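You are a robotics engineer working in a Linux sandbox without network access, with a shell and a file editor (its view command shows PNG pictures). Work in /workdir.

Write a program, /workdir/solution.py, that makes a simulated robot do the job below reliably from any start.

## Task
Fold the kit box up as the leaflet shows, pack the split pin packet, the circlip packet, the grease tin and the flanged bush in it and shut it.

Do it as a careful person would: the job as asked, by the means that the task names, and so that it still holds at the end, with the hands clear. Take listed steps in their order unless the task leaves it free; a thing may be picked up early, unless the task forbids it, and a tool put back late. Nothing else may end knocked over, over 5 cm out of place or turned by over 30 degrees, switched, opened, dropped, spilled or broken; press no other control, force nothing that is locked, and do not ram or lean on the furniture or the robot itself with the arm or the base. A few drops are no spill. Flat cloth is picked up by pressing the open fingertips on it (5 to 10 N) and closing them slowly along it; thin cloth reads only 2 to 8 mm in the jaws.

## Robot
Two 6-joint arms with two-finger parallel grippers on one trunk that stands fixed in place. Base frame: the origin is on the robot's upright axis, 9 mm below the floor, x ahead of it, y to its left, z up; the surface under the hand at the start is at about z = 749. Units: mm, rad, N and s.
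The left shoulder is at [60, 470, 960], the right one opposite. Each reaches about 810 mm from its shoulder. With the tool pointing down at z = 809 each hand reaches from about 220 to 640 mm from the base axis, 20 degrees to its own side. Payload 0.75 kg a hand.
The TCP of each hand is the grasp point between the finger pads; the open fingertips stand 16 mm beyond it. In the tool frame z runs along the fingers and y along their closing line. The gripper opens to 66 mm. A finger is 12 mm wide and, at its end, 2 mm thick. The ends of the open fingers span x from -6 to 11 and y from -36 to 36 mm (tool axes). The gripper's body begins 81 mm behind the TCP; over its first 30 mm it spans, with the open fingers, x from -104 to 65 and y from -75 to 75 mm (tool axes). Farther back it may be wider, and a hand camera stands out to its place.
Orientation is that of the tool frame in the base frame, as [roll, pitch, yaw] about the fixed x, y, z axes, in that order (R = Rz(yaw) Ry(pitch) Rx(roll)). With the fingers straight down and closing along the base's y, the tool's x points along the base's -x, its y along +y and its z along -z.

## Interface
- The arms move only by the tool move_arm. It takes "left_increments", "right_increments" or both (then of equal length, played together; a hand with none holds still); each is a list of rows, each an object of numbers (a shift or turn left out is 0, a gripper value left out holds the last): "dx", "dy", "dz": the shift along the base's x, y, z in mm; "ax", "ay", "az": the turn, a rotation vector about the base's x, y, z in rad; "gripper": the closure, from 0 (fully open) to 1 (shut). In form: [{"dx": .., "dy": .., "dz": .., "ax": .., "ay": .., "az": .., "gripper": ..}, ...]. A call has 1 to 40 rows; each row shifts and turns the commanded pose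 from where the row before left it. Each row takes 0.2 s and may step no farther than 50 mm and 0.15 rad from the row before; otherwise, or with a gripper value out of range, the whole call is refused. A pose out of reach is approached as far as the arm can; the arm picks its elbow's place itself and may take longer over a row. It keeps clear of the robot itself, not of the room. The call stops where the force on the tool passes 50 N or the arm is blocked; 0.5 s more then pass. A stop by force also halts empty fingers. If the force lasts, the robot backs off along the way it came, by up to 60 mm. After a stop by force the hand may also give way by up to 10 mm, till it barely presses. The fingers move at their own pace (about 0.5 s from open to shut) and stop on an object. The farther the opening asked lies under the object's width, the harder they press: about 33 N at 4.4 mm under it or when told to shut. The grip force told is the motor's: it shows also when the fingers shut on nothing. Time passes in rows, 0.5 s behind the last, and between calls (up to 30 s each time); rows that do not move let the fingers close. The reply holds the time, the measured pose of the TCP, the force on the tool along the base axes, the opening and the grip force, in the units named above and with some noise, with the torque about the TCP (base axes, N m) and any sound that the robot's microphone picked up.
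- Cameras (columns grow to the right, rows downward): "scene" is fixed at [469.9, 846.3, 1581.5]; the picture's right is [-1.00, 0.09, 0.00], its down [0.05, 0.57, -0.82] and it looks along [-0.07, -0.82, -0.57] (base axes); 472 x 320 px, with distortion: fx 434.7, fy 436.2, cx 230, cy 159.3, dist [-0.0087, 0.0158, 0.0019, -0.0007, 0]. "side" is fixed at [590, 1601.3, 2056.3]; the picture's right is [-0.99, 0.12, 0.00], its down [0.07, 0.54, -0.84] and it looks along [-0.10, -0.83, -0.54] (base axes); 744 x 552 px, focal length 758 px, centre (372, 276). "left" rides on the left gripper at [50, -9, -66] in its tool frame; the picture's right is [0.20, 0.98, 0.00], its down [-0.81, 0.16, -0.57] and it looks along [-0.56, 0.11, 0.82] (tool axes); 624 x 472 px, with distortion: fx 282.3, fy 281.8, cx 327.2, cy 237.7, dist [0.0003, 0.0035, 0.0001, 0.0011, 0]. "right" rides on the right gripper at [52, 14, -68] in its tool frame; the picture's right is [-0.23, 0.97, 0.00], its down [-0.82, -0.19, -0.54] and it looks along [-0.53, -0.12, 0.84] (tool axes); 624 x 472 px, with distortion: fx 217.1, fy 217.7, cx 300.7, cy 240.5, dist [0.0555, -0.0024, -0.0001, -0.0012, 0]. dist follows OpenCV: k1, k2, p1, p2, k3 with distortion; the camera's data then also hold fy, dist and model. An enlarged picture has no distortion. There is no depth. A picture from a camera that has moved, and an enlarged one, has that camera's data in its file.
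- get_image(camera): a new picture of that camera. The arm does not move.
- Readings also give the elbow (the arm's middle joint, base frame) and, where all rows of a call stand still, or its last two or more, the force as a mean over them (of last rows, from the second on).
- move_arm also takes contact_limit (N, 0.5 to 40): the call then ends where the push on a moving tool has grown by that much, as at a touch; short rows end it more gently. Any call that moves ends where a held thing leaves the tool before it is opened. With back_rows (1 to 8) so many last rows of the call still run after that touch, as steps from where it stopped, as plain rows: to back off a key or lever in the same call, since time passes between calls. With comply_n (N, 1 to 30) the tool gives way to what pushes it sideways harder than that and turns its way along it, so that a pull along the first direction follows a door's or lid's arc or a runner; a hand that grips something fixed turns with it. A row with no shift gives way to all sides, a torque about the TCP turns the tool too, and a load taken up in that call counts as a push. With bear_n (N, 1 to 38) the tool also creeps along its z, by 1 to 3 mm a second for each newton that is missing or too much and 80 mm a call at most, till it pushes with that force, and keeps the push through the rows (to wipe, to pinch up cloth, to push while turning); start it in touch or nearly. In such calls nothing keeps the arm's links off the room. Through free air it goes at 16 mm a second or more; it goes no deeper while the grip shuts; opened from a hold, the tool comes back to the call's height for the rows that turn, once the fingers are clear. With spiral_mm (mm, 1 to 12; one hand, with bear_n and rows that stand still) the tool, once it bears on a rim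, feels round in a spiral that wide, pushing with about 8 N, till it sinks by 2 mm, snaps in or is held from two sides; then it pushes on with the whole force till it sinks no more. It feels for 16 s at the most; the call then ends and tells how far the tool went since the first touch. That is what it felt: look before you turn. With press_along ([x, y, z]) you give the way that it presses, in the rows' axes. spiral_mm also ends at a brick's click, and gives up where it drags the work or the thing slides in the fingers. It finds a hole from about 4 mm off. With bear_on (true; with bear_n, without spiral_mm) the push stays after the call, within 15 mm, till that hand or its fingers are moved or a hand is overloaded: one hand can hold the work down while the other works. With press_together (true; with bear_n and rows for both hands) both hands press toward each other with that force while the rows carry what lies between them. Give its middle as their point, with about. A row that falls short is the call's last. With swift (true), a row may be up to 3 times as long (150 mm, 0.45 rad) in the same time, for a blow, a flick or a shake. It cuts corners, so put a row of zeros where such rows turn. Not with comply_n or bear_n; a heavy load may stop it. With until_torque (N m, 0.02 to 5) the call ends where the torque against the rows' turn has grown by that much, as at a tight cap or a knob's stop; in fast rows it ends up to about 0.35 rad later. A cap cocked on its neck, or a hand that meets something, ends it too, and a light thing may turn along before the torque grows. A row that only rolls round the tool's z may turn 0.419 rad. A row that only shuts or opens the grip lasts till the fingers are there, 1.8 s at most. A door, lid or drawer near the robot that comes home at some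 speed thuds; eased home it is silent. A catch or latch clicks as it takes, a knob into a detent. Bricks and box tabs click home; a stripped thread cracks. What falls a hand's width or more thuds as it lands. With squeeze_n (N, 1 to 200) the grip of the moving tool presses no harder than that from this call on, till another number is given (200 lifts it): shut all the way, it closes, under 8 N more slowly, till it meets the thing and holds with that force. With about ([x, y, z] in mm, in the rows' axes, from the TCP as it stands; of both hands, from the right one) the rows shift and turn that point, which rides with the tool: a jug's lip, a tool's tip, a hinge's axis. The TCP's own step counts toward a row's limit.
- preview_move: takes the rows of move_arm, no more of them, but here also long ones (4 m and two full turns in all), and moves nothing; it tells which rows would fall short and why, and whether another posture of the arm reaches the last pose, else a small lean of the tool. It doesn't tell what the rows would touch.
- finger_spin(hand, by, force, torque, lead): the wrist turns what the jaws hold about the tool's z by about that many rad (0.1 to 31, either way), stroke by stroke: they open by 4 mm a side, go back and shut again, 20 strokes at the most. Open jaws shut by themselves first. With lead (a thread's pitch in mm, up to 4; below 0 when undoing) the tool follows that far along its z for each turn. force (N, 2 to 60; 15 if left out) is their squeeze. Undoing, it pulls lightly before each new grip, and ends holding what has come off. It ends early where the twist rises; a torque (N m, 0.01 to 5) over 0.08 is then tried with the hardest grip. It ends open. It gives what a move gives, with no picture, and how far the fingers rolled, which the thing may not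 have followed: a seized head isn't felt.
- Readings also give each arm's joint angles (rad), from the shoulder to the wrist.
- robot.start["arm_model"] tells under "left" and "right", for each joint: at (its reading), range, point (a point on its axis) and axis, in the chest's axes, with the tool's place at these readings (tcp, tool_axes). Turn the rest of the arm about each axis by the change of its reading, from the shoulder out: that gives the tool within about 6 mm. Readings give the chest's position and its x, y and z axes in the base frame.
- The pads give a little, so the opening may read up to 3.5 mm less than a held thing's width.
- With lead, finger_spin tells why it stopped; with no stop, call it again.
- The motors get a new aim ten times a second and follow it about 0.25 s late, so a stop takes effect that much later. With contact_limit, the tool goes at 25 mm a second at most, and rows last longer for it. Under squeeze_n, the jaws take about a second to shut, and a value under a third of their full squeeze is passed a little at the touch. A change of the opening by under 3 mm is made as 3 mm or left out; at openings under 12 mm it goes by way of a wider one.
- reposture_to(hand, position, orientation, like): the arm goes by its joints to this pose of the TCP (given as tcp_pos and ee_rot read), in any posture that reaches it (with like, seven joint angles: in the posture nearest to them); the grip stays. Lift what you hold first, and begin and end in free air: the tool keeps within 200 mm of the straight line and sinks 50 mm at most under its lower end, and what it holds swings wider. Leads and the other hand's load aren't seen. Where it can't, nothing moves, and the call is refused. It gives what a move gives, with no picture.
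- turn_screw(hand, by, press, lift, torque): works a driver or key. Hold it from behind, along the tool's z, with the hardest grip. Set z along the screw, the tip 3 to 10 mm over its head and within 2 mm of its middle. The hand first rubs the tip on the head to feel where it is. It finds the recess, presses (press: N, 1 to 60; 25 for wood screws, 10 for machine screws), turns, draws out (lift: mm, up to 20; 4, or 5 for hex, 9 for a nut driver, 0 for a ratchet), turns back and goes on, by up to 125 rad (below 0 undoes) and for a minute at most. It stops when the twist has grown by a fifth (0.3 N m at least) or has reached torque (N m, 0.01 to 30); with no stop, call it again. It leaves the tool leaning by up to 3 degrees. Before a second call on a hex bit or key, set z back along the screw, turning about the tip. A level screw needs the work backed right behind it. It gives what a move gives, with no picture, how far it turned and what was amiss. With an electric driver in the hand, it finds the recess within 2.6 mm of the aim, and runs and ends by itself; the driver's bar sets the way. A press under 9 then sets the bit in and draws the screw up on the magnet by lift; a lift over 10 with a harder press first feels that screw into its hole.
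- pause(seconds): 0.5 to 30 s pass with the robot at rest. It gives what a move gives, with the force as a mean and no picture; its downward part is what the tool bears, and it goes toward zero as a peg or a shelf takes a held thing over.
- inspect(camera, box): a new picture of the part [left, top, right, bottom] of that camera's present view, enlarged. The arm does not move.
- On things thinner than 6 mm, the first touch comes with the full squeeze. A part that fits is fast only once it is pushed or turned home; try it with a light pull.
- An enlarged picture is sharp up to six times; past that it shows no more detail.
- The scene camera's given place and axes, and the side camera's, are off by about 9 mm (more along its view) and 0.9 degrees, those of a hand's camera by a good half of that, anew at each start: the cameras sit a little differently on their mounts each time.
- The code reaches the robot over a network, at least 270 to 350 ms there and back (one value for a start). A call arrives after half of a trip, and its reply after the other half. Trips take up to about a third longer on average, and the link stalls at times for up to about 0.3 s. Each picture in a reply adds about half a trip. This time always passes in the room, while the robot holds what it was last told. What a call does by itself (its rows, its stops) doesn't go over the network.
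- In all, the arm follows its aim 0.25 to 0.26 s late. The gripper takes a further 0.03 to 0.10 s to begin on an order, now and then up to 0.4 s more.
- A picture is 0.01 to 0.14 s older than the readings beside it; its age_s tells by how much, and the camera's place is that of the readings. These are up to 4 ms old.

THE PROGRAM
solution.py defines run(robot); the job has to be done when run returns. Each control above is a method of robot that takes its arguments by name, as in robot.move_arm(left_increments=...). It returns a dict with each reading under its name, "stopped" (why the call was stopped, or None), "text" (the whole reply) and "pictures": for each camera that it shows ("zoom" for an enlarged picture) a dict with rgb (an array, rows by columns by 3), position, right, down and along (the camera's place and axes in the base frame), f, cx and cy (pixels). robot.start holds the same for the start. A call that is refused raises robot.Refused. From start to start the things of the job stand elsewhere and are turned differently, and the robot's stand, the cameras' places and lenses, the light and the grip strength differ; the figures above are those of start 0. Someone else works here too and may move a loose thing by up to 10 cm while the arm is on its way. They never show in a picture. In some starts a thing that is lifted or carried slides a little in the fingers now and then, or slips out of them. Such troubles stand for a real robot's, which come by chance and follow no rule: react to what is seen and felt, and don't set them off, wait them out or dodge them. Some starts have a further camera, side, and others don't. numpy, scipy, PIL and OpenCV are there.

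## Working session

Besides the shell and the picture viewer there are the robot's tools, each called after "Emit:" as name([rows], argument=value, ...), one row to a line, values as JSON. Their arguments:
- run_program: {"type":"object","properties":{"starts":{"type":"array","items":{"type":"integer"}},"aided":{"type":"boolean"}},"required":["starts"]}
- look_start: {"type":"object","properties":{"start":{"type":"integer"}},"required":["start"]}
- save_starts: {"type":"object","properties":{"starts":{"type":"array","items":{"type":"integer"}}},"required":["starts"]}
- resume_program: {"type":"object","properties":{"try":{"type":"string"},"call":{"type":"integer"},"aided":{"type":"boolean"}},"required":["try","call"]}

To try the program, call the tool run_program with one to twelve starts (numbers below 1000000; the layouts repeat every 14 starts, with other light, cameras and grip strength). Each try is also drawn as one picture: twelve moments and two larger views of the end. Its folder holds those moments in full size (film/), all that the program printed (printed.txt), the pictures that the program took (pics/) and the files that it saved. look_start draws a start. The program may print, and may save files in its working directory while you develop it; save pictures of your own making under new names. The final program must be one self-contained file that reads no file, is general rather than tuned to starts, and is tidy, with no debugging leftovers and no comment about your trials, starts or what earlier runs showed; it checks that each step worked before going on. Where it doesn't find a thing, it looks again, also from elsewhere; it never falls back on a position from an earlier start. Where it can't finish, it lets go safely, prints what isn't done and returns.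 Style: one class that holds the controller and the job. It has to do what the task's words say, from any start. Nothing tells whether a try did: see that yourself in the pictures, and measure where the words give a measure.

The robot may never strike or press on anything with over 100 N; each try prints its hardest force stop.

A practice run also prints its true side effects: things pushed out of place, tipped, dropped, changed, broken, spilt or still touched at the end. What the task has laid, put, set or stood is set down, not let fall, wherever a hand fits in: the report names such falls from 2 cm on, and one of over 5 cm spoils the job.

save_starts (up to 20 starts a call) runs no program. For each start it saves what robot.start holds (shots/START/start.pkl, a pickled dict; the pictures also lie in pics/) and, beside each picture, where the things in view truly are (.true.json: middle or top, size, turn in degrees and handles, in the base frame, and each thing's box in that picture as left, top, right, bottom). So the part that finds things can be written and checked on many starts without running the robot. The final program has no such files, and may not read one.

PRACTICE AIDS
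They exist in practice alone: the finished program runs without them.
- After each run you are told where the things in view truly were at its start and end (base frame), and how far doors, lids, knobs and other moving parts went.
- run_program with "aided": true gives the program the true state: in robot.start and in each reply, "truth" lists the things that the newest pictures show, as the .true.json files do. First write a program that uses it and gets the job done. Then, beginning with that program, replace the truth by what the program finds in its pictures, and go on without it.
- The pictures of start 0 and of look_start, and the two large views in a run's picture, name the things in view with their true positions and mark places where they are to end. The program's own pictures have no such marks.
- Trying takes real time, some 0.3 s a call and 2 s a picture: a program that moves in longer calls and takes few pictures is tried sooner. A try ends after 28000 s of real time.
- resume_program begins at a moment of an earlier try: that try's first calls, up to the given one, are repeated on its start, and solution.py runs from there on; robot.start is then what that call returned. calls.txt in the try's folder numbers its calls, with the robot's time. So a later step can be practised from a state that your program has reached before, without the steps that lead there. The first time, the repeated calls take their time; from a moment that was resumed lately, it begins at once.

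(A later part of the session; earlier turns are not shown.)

```bash
cd /workdir; sed -n 460,900p dev/job.py
```

```text
        front, top, inner = (self.fold[name] for name in FRONT)
        first, last, forces = ((6, 20, 5), (74, 20, 5), (0, 2, 4, 4, 4, 4)) if front < 20 else ((6, 2, 0), (88, 6, 1), (0, 1, 1, 2, 2, 3))
        stages = np.array([(front, top, inner), *np.linspace(np.add(first, (front, top, inner)), np.add(last, (0, top, inner)), 5),
                           (86, 80, inner + 5)])
        stages[:, 1] = np.minimum(stages[:, 1], np.maximum(167 - inner - stages[:, 0], top))
        points = [49.2 * ray(a) + 7 * ray(b) + (14 if inner < 40 else 3) * ray(c) - 2 * ray(c + 90) for a, b, c in stages.cumsum(1)]
        points.insert(0, points[0] + (36 * ray(14) if front < 20 else max(38 * ray(front + top + inner)[0] + 14, 20) * EX))

        def path(along, first, more, slant, twist):
            leans = np.interp([point[0] for point in points], (-25, 70), (first + more, first))
            tips = [self.crease('front', along) @ pose(rz(rad(twist)), point) @ held(-OPEN / 2 * ray(-lean), lean, 1, slant)
                    for point, lean in zip(points, leans)]
            return [raised(tips[0], 50), *tips]
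        options = ranked(costs((-85, -60), .1, -85), costs(range(30, 56, 5), .2, 40), costs((0, 10, 20), .1),
                         costs(range(-30, 21, 10), .1), costs((0, -15, -30), .1))
        options = [option for option in options if sum(option[1][1:3]) <= 60 and sum(option[1][3:]) >= -45]
        spots = {(x, y): abs(x + 20) / 40 + y / 5 for x in (-50, -20, 20, 50) for y in (10, 25, 40)}
        hook = self.hooking(self.swept(LEFT, path(-85, 45, 10, -10, -30)[-1:], OPEN))
        folds = [dict(zip(FRONT, stage)) for stage in stages[::2]]
        later = [NOTHING] * len(points) + [self.swept(RIGHT, hook[:6:2], HOOK)]
        way = self.team_up(LEFT, path, options, OPEN, spots, FRONT, folds, OPEN, later)
        self.move(RIGHT, push=self.push[RIGHT] * EZ - 2.5 * self.box[:3, 1])
        self.look()
        tips = path(*way)[1:]
        self.reach(LEFT, tips[0], OPEN)
        pushes = [force * self.crease('front')[:3, :3] @ ray(angle + 135) for force, angle in zip(forces, stages[:, 0])]
        self.move(LEFT, *tips[1:4], speed=25, push=pushes[:3])
        self.tell('front', LEFT, RIGHT)
        self.move(LEFT, *tips[4:], speed=30, push=pushes[3:] + [2 * self.box[:3, 1] - 6 * EZ])
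        self.tell('front', LEFT, RIGHT)
        self.move(LEFT, pose(place=-self.box[:3, 1]) @ self.tip(LEFT), speed=10, push=self.box[:3, 1] - 9 * EZ)
        self.tell('front', LEFT, RIGHT)
        if not 42 < (self.tip(LEFT) - self.box)[2, 3] - OPEN / 2 * abs(self.tip(LEFT)[2, 1]) < 72:
            raise RuntimeError('the finger is not on the front wall')
        self.lift(RIGHT)
        self.look({'front': 89, 'top': (stages[-1, 1] + top + 25) / 2, 'inner': inner + 3})
        self.tell('front', LEFT)
        if self.fold['front'] < 68:
            raise RuntimeError('the front wall is not up')

    def lean_on(self, spots, overhang, skew, rigid=None, least=40):
        """The pose in which the back of the left hand's shut fingers lies on a wall's top edge."""
        def path(spot, lean, swivel, roll):
            place = put(self.box, spot)
            axes = self.pointing(LEFT, place, lean, swivel, roll + swivel)
            ahead = unit(axes[:, 2] * [1, 1, 0])
            tip = pose(axes, place + overhang * ahead + (2 - overhang * np.tan(rad(67.4 - lean))) * EZ)
            return [tip, raised(tip, 40)]
        options = []
        for cost, option in ranked(spots, costs(range(least, 66, 5), .2, 43), costs(range(-60, 61, 10), .05), costs((90, -90))):
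            inward = -np.sign(option[0][0]) * EX if abs(option[0][0]) > 95 else EY
            square = unit(path(*option)[0][:2, 2]) @ (self.box[:3, :3] @ inward)[:2]
            if square > np.cos(rad(skew)):
                options.append((cost + 5 * (1 - square), option))
        return path(*self.choose(LEFT, path, sorted(options), 0, rigid))[0]

    def hooking(self, rigid=None):
        """The right hand's way over the front wall: the inner finger rolls it over, the outer one keeps it upright."""
        stages = ((-26, 82, 8, 56), (-36, 65, 8, 56), (-39, 49, 8, 56), (-41, 45, 6, 40), (-36, 28, -4, 38), (-33, 9.5, -11, 36),
                  (-5, 13, -11, 0), (-7, 12, -1, 0), (-10, 7.5, -11, 0), (-9, 15, 5, 0))

        def path(flip, along, slant, twist):
            return [self.crease('front', along) @ pose(rz(rad(twist))) @ held((x, 0, z) + width / 2 * ray(-lean), lean, flip, slant)
                    for x, z, lean, width in stages]
        options = ranked(FLIPS, costs((40, 55, 70), .1, 55), costs((-10, 0, 10, 20), .2), costs((0, 8, -8), .4))
        options = [option for option in options if option[1][1] + option[1][2] <= 80]
        return path(*self.choose(RIGHT, path, options, HOOK, rigid))

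    def hook(self, tips):
        """The right hand rolls the inner wall down; where the ears are in its way, the left lets the front wall back."""
        self.squeeze = 200
        self.reach(RIGHT, self.box @ tips[0], 56, 20)
        for _ in range(4):
            self.move(RIGHT, *self.box @ tips[1:3], speed=20, push=np.outer((4, 6), -EZ))
            self.tell('hook', RIGHT, LEFT)
            if (self.tip(RIGHT) - self.wanted(RIGHT))[2, 3] < 5:
                break
            self.move(RIGHT, self.box @ tips[0], speed=30, push=(0, 0, 0), free=False)
            self.move(LEFT, pose(place=2 * EZ - 5 * self.box[:3, 1]) @ self.wanted(LEFT), speed=10)
            self.tell('eased', LEFT)
        for force in (2, 4, 6):
            self.move(RIGHT, self.wanted(RIGHT), self.box @ tips[3], speed=10, push=force * self.box[:3, 1] - 8 * EZ, width=(self.width[RIGHT], 40))
            self.tell('hook', RIGHT)
            self.look({'front': 89, 'top': 82, 'inner': 20, ('front ear', 1): 90, ('front ear', -1): 90})
            short = (tips[3] - inv(self.box) @ self.tip(RIGHT))[1, 3]
            print('  short', round(short, 1))  # dev
            if short < 6 + force:
                break
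        if short > 20:
            raise RuntimeError('the front wall does not come upright')
        self.move(RIGHT, self.wanted(RIGHT), *self.box @ tips[4:6], speed=15, push=np.outer((8, 8, 3), -EZ) + self.box[:3, 1], width=(40, 36, 36))
        self.tell('hook', RIGHT)
        self.move(LEFT, raised(self.tip(LEFT), 8), speed=8, push=(0, 0, 0), free=False)
        self.move(LEFT, backed(raised(self.wanted(LEFT), 10), 50))

    def pinch(self, tips, anew):
        """Shuts the right hand on the doubled wall; tabs that stick on the floor are eased by a low grip and a lift."""
        shut, upright, low, high = self.box @ tips
        self.squeeze = 200
        for count in range(7):
            if count or anew:
                self.move(RIGHT, low, speed=20, push=-2 * EZ, width=self.now['right_gripper_width'] + 7)
                self.tell('low', RIGHT)
                self.move(RIGHT, width=0)
                self.tell('low', RIGHT)
                self.move(RIGHT, high, speed=12, push=(0, 0, 0), free=False)
                self.tell('high', RIGHT)
            else:
                self.move(RIGHT, shut, speed=20, width=0, push=-EZ)
                self.tell('hook', RIGHT)
            self.move(RIGHT, upright, speed=20, push=-EZ)
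            self.tell('hook', RIGHT)
            if self.dry or self.now['right_gripper_width'] < 10:
                break
        self.check_grip(RIGHT, 7, 18)
        across = tips[1]
        twist = pose(place=across[:3, 3]) @ pose(rz(-np.arctan(across[0, 1] / across[1, 1]))) @ pose(place=-across[:3, 3])
        self.look(PINCHED, self.box @ twist)

    def press_ridge(self, planned):
        """The left hand presses the pinched wall's tabs home; for want of room the right draws the box back first."""
        for share in (.5, 1, None):
            try:
                tip = self.lean_on({(x, -63.5, 54): abs(x + 55) / 10 for x in (-70, -55)}, 15, 50)
                break
            except RuntimeError:
                if share is None:
                    raise
                target = blend(self.box, planned, share)
                self.move(RIGHT, target @ inv(self.box) @ self.wanted(RIGHT), speed=30)
                self.look(PINCHED, target)
        self.squeeze = 6
        self.move(RIGHT)
        self.press(LEFT, tip, 0, 12)
        for force in (20, 26, 32):
            self.tell('ridge', LEFT, RIGHT)
            if not self.clicked:
                self.move(RIGHT, push=(14 - force) * EZ)
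                self.move(LEFT, tip, push=-force * EZ)
        self.move(RIGHT, width=14, push=(0, 0, 0), free=False)
        self.move(LEFT, push=-22 * EZ)
        self.tell('ridge', LEFT, RIGHT)

    def fold_front(self):
        planned, standing, self.clicked = self.box, self.fold['front'] > 80, self.dry
        if not standing:
            self.push_front()
        tips = inv(self.box) @ self.hooking()
        if standing:
            self.reach(RIGHT, self.box @ tips[5], 36)
        else:
            self.hook(tips)
        self.lock(tips[6:], planned, standing)

    def lock(self, tips, planned, anew):
        for count in range(3):
            self.pinch(tips, anew or count)
            self.press_ridge(planned)
            if self.clicked:
                break
            self.lift(LEFT)
        else:
            raise RuntimeError('the tabs did not click')
        self.move(RIGHT, width=30, free=False)
        self.move(RIGHT, backed(self.wanted(RIGHT), 60))
        self.lift(LEFT)
        self.look(LOCKED)
        self.check_lock()

    def check_lock(self):
        if self.clicked and self.fold['front'] > 78:
            self.fold.update(LOCKED)
            self.fast = {*self.fast, *LOCKED}

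    def carry(self, target):
        """Slides the box to a new place by one of its walls."""
        def path(name, along, flip, slant):
            angle = self.fold[name]
            grip = inv(self.box) @ self.crease(name, along) @ held(28 * ray(angle) - 3.5 * (name == 'front') * EX, 90 - angle, flip, slant)
            tips = [blend(self.box, target, share) @ grip for share in np.linspace(0, 1, 5)]
            return [raised(tips[0], 50), *tips, raised(tips[-1], 50)]
        walls = {name: 0 for name in (('side', 1), ('side', -1), 'front') if self.fold[name] > 60} or {('wing', 1): 0}
        options = ranked(walls, costs((0, 30) if ('wing', 1) in walls else (-40, 0, 40), .02), FLIPS, costs(range(-30, 31, 15), .1))
        tips = path(*self.choose(RIGHT, path, options, 30, card=self.card_cloud([*walls, *FRONT, ('front ear', 1), ('front ear', -1)])))
        self.squeeze = 20
        self.reach(RIGHT, tips[1], 36)
        self.move(RIGHT, width=0, free=False)
        self.check_grip(RIGHT, .9, 16)
        self.move(RIGHT, *tips[2:-1], speed=50, free=False)
        self.tell('carried', RIGHT)
        self.move(RIGHT, width=36, free=False)
        self.move(RIGHT, tips[-1])
        self.look(place=target)

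    def hold_wall(self):
        if not self.pressing(LEFT):
            self.clear(RIGHT)
            self.press(LEFT, self.lean_on({(-100, y, 50.7): abs(y - 20) / 8 for y in (-20, 0, 20)}, 27, 68), 0, 18)

    def fold_wing(self, name):
        alongs = costs((0, 14, 28), .1, 14)
        self.mind_platform([{name: 25}])
        self.clear(LEFT)
        if self.fold[name] < 17:
            self.prise(name, 40.8, alongs)
        if 17 <= self.fold[name] < 65:
            self.let_back(name, *self.bend(name, 40.8, 138, alongs))
        if self.fold[name] >= 65:
            self.overfold(name, alongs, -46, ((20, OPEN), (29, 54), (33, 41), (32, 31), (22, 23), (5, 20)), .5)
            self.look({name: 99})

    def raise_back(self):
        alongs = costs((-50, -25, 0, 25, 50), .03)
        self.hold_wall()
        if self.fold['flap'] < 17:
            self.prise('flap', 40.1, alongs)
        if self.fold['flap'] < 17:
            return
        stages = ((0, 0, 60), (12, 8, 48), (30, 12, 44), (50, 12, 42), (68, 12, 42), (85, 14, 42))
        (flip, along, slant), radius = self.bend('flap', 40.1, 98, alongs, [dict(zip(('back', 'lid', 'flap'), stage)) for stage in stages])
        tips = [self.crease('flap', along, {'back': back, 'lid': lid}) @ held(radius * ray(flap) + 3 * EX, 90 - flap, flip, slant)
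                for back, lid, flap in stages]
        pulls = [force * self.crease('back')[:3, :3] @ ray(stage[0] + 30) for force, stage in zip((3, 4, 3, 1, 0, 0), stages)]
        for tip, pull in zip(tips, pulls):
            self.move(RIGHT, tip, speed=45, push=pull, free=False)
            self.tell('back', RIGHT)
        self.wait(3)
        self.move(RIGHT, *tips[-2:2:-1], speed=50, free=False)
        self.move(RIGHT, width=30, free=False)
        self.move(RIGHT, backed(self.wanted(RIGHT), 45))
        self.lift(LEFT)
        self.fast = {*self.fast, ('wing', 1), ('wing', -1)}
        self.look({'back': 38, 'lid': 6, 'flap': 45})

    def lower_lid(self):
        """The right hand brings the lid forward by its top, or from its hinge up if it is creased already."""
        start = np.array([self.fold['back'], self.fold['lid']])
        creased = start[1] > 28
        stages = [*np.linspace(start, (90, 54), 5), (89, 54)] if creased else [*np.linspace(start, (82, 18), 5), (89, 27), (89, 40), (89, 54)]
        sweep = [self.card_cloud(fold={'back': back, 'lid': lid}) for back, lid in stages]
        sweep = [cloud[cloud[:, 2] > self.box[2, 3] + 75] for cloud in sweep]

        def by_top(along, rake, lean, roll):
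            tips, hinge = [], self.crease('back', along)
            for back, total in np.cumsum(stages, 1):
                tilt, normal = np.interp(total, (45, 100), (rake, 0)), ray(total - 90)
                point = 133.5 * ray(total) + 15 * ray(-tilt) - 25 * ray(90 - tilt)
                point += max(1.5 + 5 * normal[0] - point @ normal, 0) * normal
                tips.append(pose(turn(rad(tilt) * hinge[:3, 1]) @ self.pointing(RIGHT, hinge[:3, 3], lean, 0, roll),
                                 put(hinge, 49.2 * ray(back) + point)))
            return [pose(place=25 * hinge[:3, 0]) @ tips[0], *tips]

        def by_wall(lean, swivel, roll):
            hinge = self.crease('back', 70)
            axes = self.pointing(RIGHT, hinge[:3, 3], lean, swivel, roll + swivel)
            tips = [pose(axes, put(hinge, 49.2 * ray(back) + radius * ray(total) + 4 * ray(total - 90)))
                    for (back, total), radius in zip(np.cumsum(stages, 1), [20] * 5 + [100])]
            return [pose(place=25 * hinge[:3, 0]) @ tips[0], *tips]
        guide = self.lean_on({(x, -63, 53): abs(x + 55) / 10 for x in (-65, -55)}, 10, 35, [np.concatenate(sweep[-4:]), NOTHING], 50)
        rigid = self.swept(LEFT, [guide], 0)
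        if creased:
            options = ranked(costs((30, 40, 50), .1), costs(range(0, 121, 15)), costs(range(-180, 180, 45), .01))
            tips = by_wall(*self.choose(RIGHT, by_wall, options, 0, [np.r_[rigid, cloud] for cloud in (sweep[0], *sweep[:-1], NOTHING)]))
        else:
            options = ranked(costs((60, 75), .1, 75), costs((30, 20), .4, 30), costs((0, 10, 20), .2, 10), costs(range(-135, 136, 45), .01))
            tips = by_top(*self.choose(RIGHT, by_top, options, 0, rigid))
        self.reach(RIGHT, tips[0], 0)
        self.press(LEFT, guide, 0, 20 if creased else 14)
        self.move(RIGHT, *tips[1:], speed=40, push=np.outer([3] * 5 + [1] if creased else 1, -self.box[:3, 1]))
        self.tell('lid', RIGHT, LEFT)
        self.move(LEFT, push=(0, 0, 0), free=False)
        self.move(LEFT, raised(self.wanted(LEFT), 10), backed(raised(self.wanted(LEFT), 10), 60), speed=40)
        self.look({'back': 89, 'lid': min(stages[-1][1], 51), 'flap': self.fold['flap'], ('back ear', 1): 90, ('back ear', -1): 90})
        if self.fold['back'] + self.fold['lid'] < 118:
            raise RuntimeError('the lid did not come along')

    def back_up(self, along):
        """Stands the right hand's fingers on the bench, close behind the back wall."""
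        def path(flip):
            tip = self.crease('back', along) @ pose(rz(np.pi / 2), (9.5, 0, -1)) @ held((0, 0, 0), 0, flip, -8)
            return [tip, raised(tip, 6), pose(place=16 * self.box[:3, 1] + 6 * EZ) @ tip]
        tips = path(*self.choose(RIGHT, path, ranked(FLIPS)))
        self.reach(RIGHT, tips[2], OPEN)
        self.move(RIGHT, tips[1], speed=20, free=False)
        self.move(RIGHT, tips[0], speed=15, push=-20 * EZ)
        self.tell('stop', RIGHT, LEFT)
        self.follow(tips[0])
        return tips[2]

    def tuck(self, most=102):
        """The left hand straddles the lid's front crease: one finger bends the flap in, the other bears the lid down."""
        lid, flap = self.fold['back'] + self.fold['lid'] - 90, self.fold['flap']
        stages = (lid, flap - 25, 22), (max(lid + 2, 53), flap + 10, 22), (59, 80, 16), (63, 94, 7), (68, most, 3), (78, most - 2, 2)

        def widths(lean):
            return [min(24 * np.sin(rad(max(flap, 80))) / np.cos(rad(lid - lean)) + slack, 50) for lid, flap, slack in stages]

        def path(along, lean, slant):
            points = [49.2 * EZ + 133.5 * ray(90 + lid) + 22 * ray(90 + lid + flap) for lid, flap, _ in stages]
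            return [self.crease('back', along) @ held(point + width / 2 * ray(lean) + 5 * abs(np.sin(rad(slant))) * ray(90 + lean), -lean, -1, slant)
                    for point, width in zip(points, widths(lean))]

        def go(stage, inward, down):
            self.move(LEFT, self.wanted(LEFT), path(*way)[stage], speed=20, width=(self.width[LEFT], widths(way[1])[stage]),
                      push=inward * self.box[:3, 1] - down * EZ)
            self.tell('tuck', LEFT)
            return (self.tip(LEFT) - self.wanted(LEFT))[2, 3]
        way = self.choose(LEFT, path, ranked(costs((-60, -40), .05), costs(range(30, 56, 5), .2, 35), costs(range(-30, 31, 10), .15)), 40)
        self.squeeze = 200
        self.reach(LEFT, path(*way)[0], widths(way[1])[0], 15)
        go(1, 0, 1.5)
        self.move(RIGHT, pose(place=15 * self.box[:3, 1] + 25 * EZ) @ self.wanted(RIGHT), speed=30, push=(0, 0, 0), free=False)
        behind = self.back_up(way[0])
        for stage, inward, down in ((2, 3, 3), (3, 7, 3.5), (4, 8, 4)):
            go(stage, inward, down)
        for _ in range(4):
            if go(5, 6, 4) < 7:
                break
            go(4, 8, 4)
            self.box = self.box @ pose(place=1.5 * EY)
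            go(4, 8, 4)
        else:
            raise RuntimeError('the flap does not go in')
        self.move(LEFT, pose(place=-2 * self.box[:3, 1]) @ self.wanted(LEFT), speed=10, push=-3 * EZ)
        self.tell('eased', LEFT)
        self.move(RIGHT, behind, speed=20, push=(0, 0, 0), free=False)
        self.tell('left', LEFT)
        self.fold.update(back=88, lid=79, flap=95)

    def press_lid(self):
        """The right hand takes the lid over from the left and presses it level."""
        def path(spot, lean, roll):
            places = [put(self.box, (spot, -35, z)) for z in (85, 75, 53.5)]
            return [pose(self.pointing(RIGHT, place, lean, 0, roll), place) for place in places]
        options = ranked(costs((40, 70), .03), costs((0, 10, 20, 30), .2), costs(range(-135, 136, 45), .01))
        tips = path(*self.choose(RIGHT, path, options, 0))
        self.reach(RIGHT, tips[0], 0)
        self.move(RIGHT, tips[1], speed=15, push=-2 * EZ)
        self.tell('over', RIGHT, LEFT)
        if self.push[LEFT].any():
            self.move(LEFT, raised(self.wanted(LEFT), 3), speed=10, width=self.width[LEFT] + 10, push=(0, 0, 0), free=False)
            self.move(LEFT, backed(self.wanted(LEFT), 70), speed=40)
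        self.tell('gone', RIGHT)
        self.move(RIGHT, tips[2], speed=20, push=-3 * EZ)
        self.tell('shut', RIGHT)
        self.move(RIGHT, push=-np.clip(3 + 2 * (self.tip(RIGHT) - tips[2])[2, 3], 3, 12) * EZ)
        self.wait(8)
        self.tell('shut', RIGHT)
        self.lift(RIGHT, 120)
        self.fold.update(back=89, lid=91, flap=86)

    def shut(self):
        self.clear(LEFT)
        if self.fold['back'] + self.fold['lid'] < 163:
            self.lower_lid()
            self.tuck()
        self.press_lid()
        if not self.dry:
            self.review()

    # ------------------------------------------------------------------ where the box is to lie

    def rehearse(self, action, box):
        """The least room that the hands would have in an action with the box at this place."""
        double = copy.copy(self)
        double.dry, double.spare, double.box, double.fold = True, 18, box, dict(self.fold)
        double.goal, double.width = {hand: self.rest[hand] for hand in HANDS}, dict(self.width)
        double.push = dict.fromkeys(HANDS, np.zeros(3))
        try:
            action(double)
        except RuntimeError:
            return -np.inf
        return double.spare

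    def margins(self, boxes, points):
        """For points of the box at several places: their distances from all that bounds the work."""
        spots = np.einsum('nij,kj->nki', boxes[:, :3, :3], points) + boxes[:, None, :3, 3]
        margins = {hand: -norm((spots - self.shoulder[hand])[..., :2], axis=2) for hand in HANDS}
        for name, frame, half in (('tray', self.tray, TRAY[:2] + 4), ('leaflet', self.leaflet @ pose(place=150 * EY), (210, 150))):
            outside = np.abs(put(inv(frame), spots)[..., :2]) - half
            margins[name] = norm(np.maximum(outside, 0), axis=2) + np.minimum(outside.max(2), 0)
        return dict(margins, platform=spots[..., 0], edge=put(inv(self.edge), spots)[..., 1])

    def shortfall(self, boxes, wishes):
        return norm([np.zeros(len(boxes))] + [np.maximum(limit - self.margins(boxes, np.array([(x, y, 0)]))[kind][:, 0], 0)
                                              for kind, x, y, limit in wishes], axis=0)

    def crowding(self, boxes, gap):
        frames = self.frames(self.fold)
        points = np.concatenate([put(frames[name], np.linspace((*a, 0), (*b, 0), int(norm(np.subtract(a, b)) / 23) + 1, False))
                                 for name, (*_, ring) in PANELS.items() for a, b in zip(ring, ring[1:] + ring[:1])])
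        margins = self.margins(boxes, points)
        worst = np.max([(gap - margins['tray']) * (points[:, 2] < 22), gap - margins['leaflet'], -40 - margins['edge'],
                        (170 - margins['platform']) * (points[:, 2] > 15)], axis=(0, 2))
        return np.maximum(worst, 0)

    def best_place(self, steps):
        """Where the box should lie for the first of these steps, and if it can be, for the next ones too."""
        action, wishes = steps[0][1:3]
        stuck = self.attempt in (2, 4) and not (self.parts or self.packed)
        best = self.rehearse(action, self.box) + 2 - 20 * stuck - self.shortfall(self.box[None], wishes)[0] / 8, self.box
        self.tried = [round(max(best[0], -99))]  # dev
        if best[0] > 6:
            return self.box
        boxes = np.array([pose(rz(rad(yaw)), (x, y, self.box[2, 3])) for x in range(230, 460, 12)
                          for y in range(-380, 0, 12) for yaw in range(-170, -84, 5)])
        cost = self.shortfall(boxes, wishes) + self.apart(boxes, self.box) / 25 + 60 * stuck * (self.apart(boxes, self.box) < 50)
        cost += sum(.25 * .75 ** k * np.minimum(self.shortfall(boxes, step[2]), 40) for k, step in enumerate(steps[1:5]))
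        boxes, cost = boxes[cost < cost.min() + 110], cost[cost < cost.min() + 110]
        cost += self.crowding(boxes, 18) ** 2 / 8
        boxes, cost = boxes[cost.argsort()[:400]], np.sort(cost)[:400]
        cost += 3 * np.max([self.crowding(np.array([blend(self.box, box, share) for box in boxes]), 0) for share in (.3, .6)], 0)
        cost += np.random.default_rng(0).uniform(0, 4 * self.attempt, len(cost))
        least = cost.min()
        for count in range(20):
            box, loss = boxes[cost.argmin()], (cost.min() - least) / 8
            if best[0] > 6 - loss - count / 2 or np.isinf(loss):
                break
            room = self.rehearse(action, box)
            self.tried.append((round(cost.min()), round(max(room, -99))))  # dev
            best = max(best, (min(room, 8) - loss, box), key=lambda entry: entry[0])
            cost[self.apart(boxes, box) < 20] = np.inf
        return best[1]

    @staticmethod
    def apart(boxes, box):
        return norm((boxes - box)[..., :2, 3], axis=-1) + 150 * norm((boxes - box)[..., :2, 0], axis=-1)

    def relocate(self, target):
        for _ in range(4):
            gap = self.apart(self.box, target)
            if gap < 12:
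                return
            self.note('move to', target[:2, 3], round(deg(heading(target))), self.tried)
            self.clear(LEFT)
            if max(self.fold['side', 1], self.fold['side', -1], self.fold['wing', 1]) > 60:
                self.carry(target)
            else:
                self.shift(target)
                if self.apart(self.box, target) > max(.6 * gap, 25):
                    self.fold_wing(('wing', 1))
```

```bash
cd /workdir; sed -n 900,1322p dev/job.py
```

```text
                    self.fold_wing(('wing', 1))

    def map_things(self, tray=True):
        """The points that the hands keep clear of."""
        self.things = put(self.leaflet, [LEAFLET * [x, up, up] for x in np.linspace(-1, 1, 19) for up in np.linspace(0, 1, 14)])
        if tray:
            filled = np.r_[border(TRAY, 10)[0] + 9 * EZ, lattice([(-84, 84), (-102, 102), (18, 18)], 21)]
            self.things = np.r_[self.things, put(self.tray, filled)]

    def survey(self):
        """Calibrates the arms and the cameras on the flat blank, and finds the tray and the leaflet."""
        shots, zero, mount = [self.shoot(hand) for hand in HANDS], dict(self.zero), dict(self.mount)
        self.swing(LEFT, self.rest[LEFT])
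        for left in (2, 1, 0):
            try:
                self.find_blank()
                self.take_stock(shots + self.calibrate())
                break
            except RuntimeError as error:
                if not left:
                    raise
                print(f'survey: {error}')
                self.zero, self.mount = dict(zero), dict(mount)
                shots = list(self.look_round())
        self.find_rests()
        for camera in list(self.fixed):
            shot = self.shoot(camera, put(self.box, (0, 50, 0)), 240)
            if self.align(shot, .04):
                self.fixed[camera] = shot['pose']
            else:
                print('no fit', camera)  # dev
                del self.fixed[camera]

    def look_round(self):
        for hand, side in HANDS.items():
            for waist in (1, .6, .2):
                self.swing(hand, np.array([side * waist, -.2, 1.5, 0, 1.75, 0]))
                yield self.shoot(hand)
            self.swing(hand, self.rest[hand])

    def find_rests(self):
        """Turns each resting arm out of the fixed cameras' view of the box."""
        marks, eyes = put(self.box, lattice([(-150, 150), (-170, 290), (0, 0)], 60)), [eye[:3, 3] for eye in self.fixed.values()]
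        for hand, side in HANDS.items():
            options = []
            for waist, stoop in zip((*np.linspace(self.rest[hand][0], -.25 * side, 4), -.25 * side, -.5 * side), (0, 0, 0, 0, .4, .4)):
                q = np.r_[waist, self.rest[hand][1:] + (stoop, 0, 0, -stoop, 0)]
                cloud = self.arm_cloud(hand, q)[:, None]
                hidden = sum((norm(np.cross(cloud - eye, unit(marks - eye)), axis=2).min(0) < 40).mean() for eye in eyes)
                if not options or self.room(hand, q, OPEN, self.things, ())[0] > 30:
                    options.append((hidden + .05 * len(options), q))
            self.rest[hand] = min(options, key=lambda option: option[0])[1]
            self.swing(hand, self.rest[hand])

    def take_stock(self, shots):
        for shot in shots:
            shot['pose'] = self.tip_at(shot['name'], shot['q']) @ inv(TIP) @ self.mount[shot['name']]
        taken = [(put(self.box, (0, y, 0)), 185) for y in (-100, 0, 100, 200)]
        self.leaflet, self.tray = self.find_leaflet(shots), self.find_tray(shots, self.box, 550, taken)
        if self.leaflet is None or self.tray is None:
            raise RuntimeError('the tray or the leaflet is not to be seen')
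        self.edge = pose(rz(heading(self.box + self.tray + self.leaflet)), put(self.box, (0, -178, 0)))
        self.parts, self.packed = [], {}
        self.map_things()

    # ------------------------------------------------------------------ packing

    def parts_on(self, where, shot):
        """The parts that a picture shows in the box, on the tray, or on the tray and the bench round it."""
        ground, outside = raised(self.tray, TRAY_FLOOR), (np.abs(GRID) - TRAY)[..., :2].max(2)
        zones = [outside < 2]
        if where == 'box':
            ground, zones = raised(self.box, CARD), [(np.abs(GRID - 3 * EY) < (99, 65, 1)).all(2)]
        elif where == 'bench':
            card = cv2.resize(cv2.dilate(self.shadow(shot, self.fold).astype('u1'), disc(1)), shot['free'].shape[::-1])
            shot, zones = dict(shot, free=shot['free'] * (1 - card)), [outside < 9, outside > -7]
        parts = [dict(part, where=where) for part in self.find_parts(shot, ground, zones)]
        return [part for part in parts if part['frame'][0, 3] > 190 and self.margins(part['frame'][None], np.zeros((1, 3)))['leaflet'] > 10]

    def hover(self, hand, place, distance, view=0):
        """A picture of a place from above; the views differ in how the hand is turned."""
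        def path(lean, roll):
            return [pose(self.pointing(hand, place, lean, 0, roll), place) @ pose(place=(distance / 6, 0, -distance))]
        self.clear(OTHER[hand])
        options = ranked(costs(range(0, 41, 5), .2), costs(range(-90, 91, 30), .06, (0, 60, -60)[view % 3]))
        self.reach(hand, path(*self.choose(hand, path, options))[0], OPEN, 0)
        return self.shoot(hand)

    @staticmethod
    def near(part, others, gap=15):
        return [other for other in others if norm((other['frame'] - part['frame'])[:2, 3]) < gap]

    def nearest(self, place):
        return min(HANDS, key=lambda hand: norm(place - self.shoulder[hand]))

    def scan(self):
        """Finds the parts that are still to be packed: on the tray, on the bench or astray in the box."""
        place, missing = self.tray[:3, 3], len(SLOTS) - len(self.packed)
        shot = self.hover(self.nearest(place), place, 290, self.attempt)
        self.log('scan', [shot])
        tray = self.find_tray([shot], self.tray, 300)
        self.tray = self.tray if tray is None else tray
        parts = sorted(self.parts_on('tray', shot), key=lambda part: (not part['round'], norm(part['frame'][:2, 3])))
        if len(parts) < missing:
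            between = .6 * place + .4 * self.box[:3, 3]
            astray = [part for part in self.parts_on('bench', self.hover(self.nearest(between), between, 290, self.attempt))
                      + self.parts_on('bench', shot) if not self.near(part, parts, 25)]
            parts += sorted(astray, key=lambda part: norm(part['frame'][:3, 3] - between))[:1]
            inside = self.parts_on('box', self.hover(RIGHT, self.box[:3, 3], 220, self.attempt))
            parts[:0] = [part for part in inside if len(inside) > len(self.packed) and not self.near(part, self.packed_parts())]
        self.parts = parts[:missing]
        if not parts:
            raise RuntimeError('no part is to be seen')
        self.note('scan', round(self.share, 2), [(part['frame'][:2, 3].round(), part['sides'].round(), part['round'], part['where']) for part in self.parts])

    def packed_parts(self):
        return [dict(part, frame=self.box @ part['frame']) for part in self.packed.values()]

    @staticmethod
    def part_cloud(part):
        ring = border(part['sides'] / 2, 4)[0]
        return put(part['frame'], (unit(ring) * part['sides'][1] / 2 if part['round'] else ring) + PART_HEIGHT * EZ)

    @staticmethod
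    def flanged(part):
        return part['round'] and part['sides'].mean() < 45

    def ferry(self, part, hands):
        """The hand, and its poses, that best take a part from where it lies to a free place in the box."""
        others = [self.part_cloud(other) for other in self.parts[1:] + self.packed_parts()]
        card, plans, spare = np.concatenate([self.card_cloud(), *others]), [], self.spare
        free = [slot for slot in range(len(SLOTS)) if slot not in self.packed]
        free = [slot for slot in free if (slot < 2) == part['round']] or free
        taken = put(inv(self.box), np.concatenate([1e3 * EX[None], *others]))[:, :2]
        places = {(slot, shift): abs(shift) / 9 + slot % 2 * (6 if slot < 2 else 0)
                  - 3 * min(0, (np.abs(taken - SLOTS[slot] - (0, shift)) - part['sides'] / 2).max(1).min())
                  for slot in free for shift in ((0,) if slot < 2 else (0, 9, 18, -9))}

        def opening(skew):
            return min((part['sides'][0] + 12) / np.cos(rad(skew)) + abs(skew) / 6, OPEN)

        def take(twist, skew, tilt, lean):
            tip = part['frame'] @ pose(rz(rad(twist + skew))) @ held((0, 0, 0), tilt, 1, lean)
            ends = put(inv(self.tray) @ tip, [(x, y * opening(skew), 0) for x in (-6, 6) for y in (-.5, .5)])
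            outside = (np.abs(ends) - TRAY)[:, :2].max(1)
            ground = np.where((-11 < outside) & (outside < 20), 11, TRAY_FLOOR + FLANGE * self.flanged(part))
            tip = raised(tip, max((ground + 2 - ends[:, 2]).max(), 5))
            return [tip, backed(tip, 90), raised(tip, 70)]

        def leave(place, twist, tilt, lean):
            spot = np.r_[SLOTS[place[0]], CARD] + place[1] * EY
            tip = self.box @ pose(rz(rad(twist)), spot) @ held((0, 0, 7 + abs(tilt) / 4), tilt, 1, lean)
            return [tip, raised(tip, 70)]
        twists, skews = (range(0, 360, 30), (0,)) if part['round'] else ((0, 180), (-12, 0, 12))
        grips = ranked(costs(twists), costs(skews, .3), costs(range(-15, 16, 5), .6), costs(range(-40, 41, 5), .2))
        grips = [(cost, grip) for cost, grip in grips
                 if take(*grip)[0][2, 3] - self.box[2, 3] + .38 * abs(grip[2]) - .07 * abs(grip[3]) < TRAY_FLOOR + PART_HEIGHT - 1]
        for hand in hands:
            self.spare, rigid = 18, self.arm_cloud(OTHER[hand], self.rest[OTHER[hand]])
            try:
                _, skew, tilt, lean = first = self.choose(hand, take, grips, opening(0), rigid, card)
                turns = (0, -15, 15, -30, 30, -45, 45) if part['round'] else (0, -6, 6)
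                options = ranked(places, {half + twist + skew / 4: abs(twist) / turns[-1] for half in (0, 180) for twist in turns},
                                 costs(range(tilt - 10, tilt + 11, 5), .5, tilt), costs(range(lean - 20, lean + 21, 5), .3, lean))
                last = self.choose(hand, leave, options, opening(0) - 4, rigid, card, 0)
            except RuntimeError:
                continue
            start, end = take(*first)[0], leave(*last)[0]
            low = put(end @ inv(start) @ part['frame'], border(part['sides'] / 2, 10)[0])[:, 2].min() - self.box[2, 3] - CARD
            plans.append((self.spare - np.abs(first[1:]) @ (.3, .6, .2), self.spare, hand, start, raised(end, -low), opening(skew), skew, last[0][0]))
        if not plans:
            raise RuntimeError('no hand can take the part to the box')
        _, least, *plan = max(plans, key=lambda plan: plan[0])
        self.spare = min(spare, least)
        return plan

    def holds(self, hand):
        return self.now[hand + '_gripper_width'] > 10

    def grasp(self, hand, part, take, width, skew):
        """Shuts the fingers on a part; one that is caught by its flange or askew is taken anew."""
        self.squeeze = 12 if part['round'] else 9
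        self.reach(hand, raised(take, 25), width, 0)
        self.move(hand, take, speed=30, free=False)
        self.move(hand, width=0, free=False)
        self.wait(1)
        self.tell('grip', hand)
        caught = self.now[hand + '_gripper_width']
        for rise in (3, 6):
            if self.flanged(part) and self.now[hand + '_gripper_width'] > 35.5:
                self.move(hand, width=width, free=False)
                self.move(hand, raised(take, rise), speed=10, free=False)
                self.move(hand, width=0, free=False)
                self.wait(1)
                self.tell('grip', hand)
        if skew and caught > part['sides'][0] + 3.5:
            angle = np.sign(skew) * min(2.6 * (caught + 2 - part['sides'][0]), 28)
            self.move(hand, pose(rz(rad(angle)) @ take[:3, :3], take[:3, 3]), speed=20, free=False)
            if self.now[hand + '_gripper_width'] > caught - 4:
                self.move(hand, width=width, free=False)
            self.move(hand, take, speed=20, free=False)
            self.move(hand, width=0, free=False)
            self.wait(1)
            self.tell('grip', hand)

    def transfer(self, hand, take, leave):
        """Lays a part down at a pose given in the box; if the hand does not get down there, it brings the part back."""
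        for target in (self.box @ leave, take):
            if self.holds(hand):
                self.move(hand, raised(self.wanted(hand), 30), speed=50, push=(0, 0, 0), free=False)
            if self.holds(hand):
                self.reach(hand, raised(target, 55), 0, 15)
            if self.holds(hand) and target is not take:
                self.look()
                target = self.box @ leave
                self.move(hand, raised(target, 50))
            if not self.holds(hand):
                raise RuntimeError('the part is not in the fingers')
            self.move(hand, target, speed=25, push=-2 * EZ)
            self.tell('laid', hand)
            if (self.tip(hand) - target)[2, 3] < 12:
                break
        self.move(hand, width=self.now[hand + '_gripper_width'] + 8, push=(0, 0, 0), free=False)
        self.move(hand, raised(target, 75), speed=60)
        if target is take:
            raise RuntimeError('the part did not go into the box')

    def way_in(self, hand, part, length):
        """A shift of a part toward a hand that keeps it on the tray."""
        start = part['frame'][:3, 3]
        end = start + length * unit((self.shoulder[hand] - start) * [1, 1, 0])
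        if part['where'] == 'tray':
            end = put(self.tray, np.clip(put(inv(self.tray), end), np.r_[45 - TRAY[:2], 0], np.r_[TRAY[:2] - 45, 50]))
        return pose(place=end - start)

    def draw_near(self, part):
        """Takes a far part by its near end and slides it within reach."""
        def path(twist, side, lean):
            grip = held((0, side * (part['sides'][1] / 2 - 13) * (not part['round']), 10), 0, 1, side * lean)
            tip = part['frame'] @ pose(rz(rad(twist))) @ grip
            return [tip, self.way_in(hand, part, 80) @ tip, raised(tip, 25)]
        twists = costs(range(0, 360, 30)) if part['round'] else {half + skew: abs(skew) / 3 for half in (0, 180) for skew in (-10, 0, 10)}
        for hand in HANDS:
            try:
                way = self.choose(hand, path, ranked(twists, FLIPS, costs(range(20, 46, 5), .1)), rigid=NOTHING, card=self.card_cloud())
                break
            except RuntimeError:
                continue
        else:
            return self.drag(self.nearest(part['frame'][:3, 3]), part)
        start, end, _ = path(*way)
        self.clear(OTHER[hand])
        self.grasp(hand, part, start, OPEN, 0)
        self.move(hand, raised(start, 2), raised(end, 2), end, speed=30, free=False)
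        self.tell('drawn', hand)
        self.move(hand, width=OPEN, free=False)
        self.move(hand, raised(end, 60))

    def drag(self, hand, part):
        """Drags a part by its top, only a short way since the tray may come along."""
        def path(lean, roll):
            place = put(part['frame'], (0, 0, PART_HEIGHT + 3))
            tip = pose(self.pointing(hand, place, lean, 0, roll), place)
            return [tip, self.way_in(hand, part, 35) @ tip, raised(tip, 50)]
        self.clear(OTHER[hand])
        tips = path(*self.choose(hand, path, ranked(costs(range(0, 61, 10), .1), costs((0, 180))), 20, card=self.card_cloud()))
        self.press(hand, tips[0], 20, 4)
        self.move(hand, tips[1], speed=40)
        self.lift(hand)

    def topple(self, hand, part):
        """Tips a part that stands on edge over till it falls flat."""
        def path(twist, side, lean):
            edge = part['frame'] @ pose(rz(rad(twist))) @ pose(place=9 * side * EX)
            tips = [edge @ pose(ry(rad(side * tilt))) @ held((-9 * side, 0, 28), 0, 1, lean) for tilt in (0, 20, 40)]
            return [*tips, backed(tips[-1], 60), raised(tips[0], 50)]
        tips = path(*self.choose(hand, path, ranked(costs((0, 180)), FLIPS, costs(range(-40, 41, 10), .2)), 40, card=self.card_cloud()))
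        self.squeeze = 8
        self.reach(hand, tips[0], 50)
        self.move(hand, width=0, free=False)
        self.move(hand, *tips[1:3], speed=25, free=False)
        self.move(hand, width=28, free=False)
        self.move(hand, tips[3], speed=40)

    def pack(self):
        part = self.parts[0]
        if part['where'] == 'box' and self.attempt > 5:
            return self.count_in(part, min(set(range(len(SLOTS))) - set(self.packed),
                                           key=lambda slot: norm(put(self.box, (*SLOTS[slot], 0)) - part['frame'][:3, 3])))
        self.map_things(tray=False)
        try:
            hand, take, *_ = self.ferry(part, HANDS)
        except RuntimeError:
            if self.dry or part['where'] == 'box':
                raise
            self.parts = []
            return self.draw_near(part)
        if self.dry:
            return
        self.clear(OTHER[hand])
        self.reach(hand, backed(take, 90), OPEN, 0)
        shot = self.shoot(hand)
        self.log('near', [shot])
        near = self.near(part, self.parts_on(part['where'], shot), 25)
        if not near and self.attempt < 2:
            raise RuntimeError('the part is not where it was')
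        near = near or [part]
        if near[0]['whole'] and near[0]['sides'][0] < 26 and self.attempt < 4:
            self.parts = []
            return self.topple(hand, near[0])
        if near[0]['whole']:
            part = dict(near[0], round=part['round'], frame=pose(part['frame'][:3, :3], near[0]['frame'][:3, 3]) if part['round'] else near[0]['frame'])
        self.note('part', part['frame'][:2, 3], part['sides'], near[0]['whole'])
        hand, take, leave, width, skew, slot = self.ferry(part, [hand])
        self.grasp(hand, part, take, width, skew)
        leave = inv(self.box) @ leave
        self.transfer(hand, take, leave)
        self.move(hand, width=OPEN)
        shot, part = self.shoot(hand), dict(part, frame=self.box @ leave @ inv(take) @ part['frame'])
        self.log('laid', [shot])
        near = self.near(part, self.parts_on('box', shot), 20) or self.near(part, self.parts_on('box', self.hover(RIGHT, self.box[:3, 3], 220)), 20)
        if not near:
            raise RuntimeError('the part is not seen in the box')
        self.note('seen', put(inv(self.box), near[0]['frame'][:3, 3]), near[0]['sides'])
        self.count_in(dict(part, frame=near[0]['frame']), slot)

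    def count_in(self, part, slot):
        self.packed, self.parts = {**self.packed, slot: dict(part, frame=inv(self.box) @ part['frame'])}, self.parts[1:]

    # ------------------------------------------------------------------ the whole job

    def let_go(self):
        """Frees the hands, last the one that holds the box down."""
        for hand in sorted(HANDS, key=self.pressing):
            width = min(self.now[hand + '_gripper_width'] + (15 if self.fast or hand == LEFT else OPEN), OPEN)
            for way in (backed(raised(self.tip(hand), 25), 35), raised(self.tip(hand), 50)):
                try:
                    self.move(hand, self.tip(hand), push=(0, 0, 0), free=False)
                    self.move(hand, raised(self.wanted(hand), 5), width=width, free=False)
                    self.move(hand, way, speed=40)
                    break
                except (RuntimeError, self.robot.Refused) as error:
                    print(f'letting go: {error}')

    def review(self, view=0):
        """Takes the hands away and sees anew how the box stands."""
        self.let_go()
        self.parts = []
        self.map_things()
        with contextlib.suppress(RuntimeError):
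            self.look()
        for hand in HANDS:
            self.clear(hand)
        shots = self.glance() + [self.hover(RIGHT, put(self.box, (0, 60, 30)), 240, view)]
        self.refit(shots)
        self.check_lock()

    def work(self):
        """Goes on with the first step that is not done, and returns the names of those left."""
        steps, tries, upsets = self.steps(), [], 0
        while True:
            try:
                if upsets:
                    self.review(upsets - 1)
                left = [step for step in steps if not step[3]()]
                if not left or tries.count(left[0][0]) == 8:
                    return [step[0] for step in left]
                name, action = left[0][:2]
                self.attempt, upsets = tries.count(name), 0
                tries.append(name)
                self.begin(steps.index(left[0]), name)
                if action is type(self).pack and not self.parts:
                    self.scan()
                self.relocate(self.best_place(left))
                action(self)
                self.map_things()
            except (RuntimeError, ValueError, self.robot.Refused) as error:
                print(f'{tries[-1]}: {error}')
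                upsets += 1
                if upsets > 3:
                    return [step[0] for step in steps if not step[3]()]

    def run(self):
        left = ['find the box, the tray and the leaflet']
        try:
            self.survey()
            left = self.work()
            if left:
                self.let_go()
            for hand in HANDS:
                self.clear(hand)
        except (RuntimeError, self.robot.Refused) as error:
            print(error)
        print('Not done: ' + ', '.join(left) if left else 'The box is folded, packed and shut.')

    def steps(self):
        """The job: for each step its name, its action, where it wants the box, and its check."""
        def panel(name, action, angle, *wishes):
            return (f"fold the {'right' if name[1] > 0 else 'left'} {name[0]}", lambda job: action(job, name), wishes,
                    lambda: self.fold[name] > angle and (name[0] != 'side' or name in self.squared))
        kind = type(self)
        return [
            panel(('side', 1), kind.fold_side, 68, ('platform', 150, 10, 225), ('platform', 146, -128, 190), (RIGHT, 0, 0, -500)),
            panel(('side', -1), kind.fold_side, 68, (RIGHT, -150, 0, -565), ('tray', -150, 0, 40), ('platform', 110, -128, 190)),
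            panel(('back ear', 1), kind.fold_ear, 62, ('platform', 110, 68, 280), ('platform', -80, -100, 280), (LEFT, -80, -100, -650)),
            panel(('back ear', -1), kind.fold_ear, 62, (RIGHT, -110, 68, -530), ('platform', -80, -100, 290), (LEFT, -80, -100, -650)),
            panel(('front ear', 1), kind.fold_ear, 62, ('platform', 110, -68, 272), (LEFT, -80, -100, -670)),
            panel(('front ear', -1), kind.fold_ear, 62, (RIGHT, -110, -68, -530), ('platform', -40, -160, 280), (LEFT, -80, -160, -650)),
            ('crease the front wall', kind.start_front,
             [('platform', 96, -165, 194), ('platform', -120, -200, 280), ('edge', 0, -175, 0), (RIGHT, 0, -145, -565), (LEFT, -85, -150, -675)],
             lambda: sum(self.fold[name] for name in FRONT) > 24),
            ('lock the front wall', kind.fold_front,
             [('platform', 96, -165, 198), ('platform', -120, -200, 245), (LEFT, -80, 0, -750), (RIGHT, 40, -70, -540)],
             lambda: 'front' in self.fast),
            panel(('wing', 1), kind.fold_wing, 87, ('platform', 138, 200, 260), (RIGHT, 0, 200, -440), ('leaflet', 138, 200, 70)),
            panel(('wing', -1), kind.fold_wing, 87, (RIGHT, -138, 200, -560), ('tray', -138, 200, 40), ('leaflet', -138, 200, 70)),
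            ('raise the back wall', kind.raise_back,
             [(RIGHT, 0, 294, -560), ('leaflet', 0, 294, 70), (LEFT, -100, 0, -690), (LEFT, -400, 0, -740)],
             lambda: self.fold['back'] + self.fold['lid'] > 33),
            *[(f'pack part {count} of 4', kind.pack, [(LEFT, 0, 0, -670)] * (norm(self.tray[:2, 3] - self.shoulder[RIGHT][:2]) > 640).item(),
               lambda count=count: len(self.packed) >= count) for count in (1, 2, 3, 4)],
            ('shut the lid', kind.shut, [(LEFT, -55, -63, -680), ('platform', -55, -180, 230), (RIGHT, 0, 200, -520)],
             lambda: self.fold['back'] + self.fold['lid'] > 174)]
```

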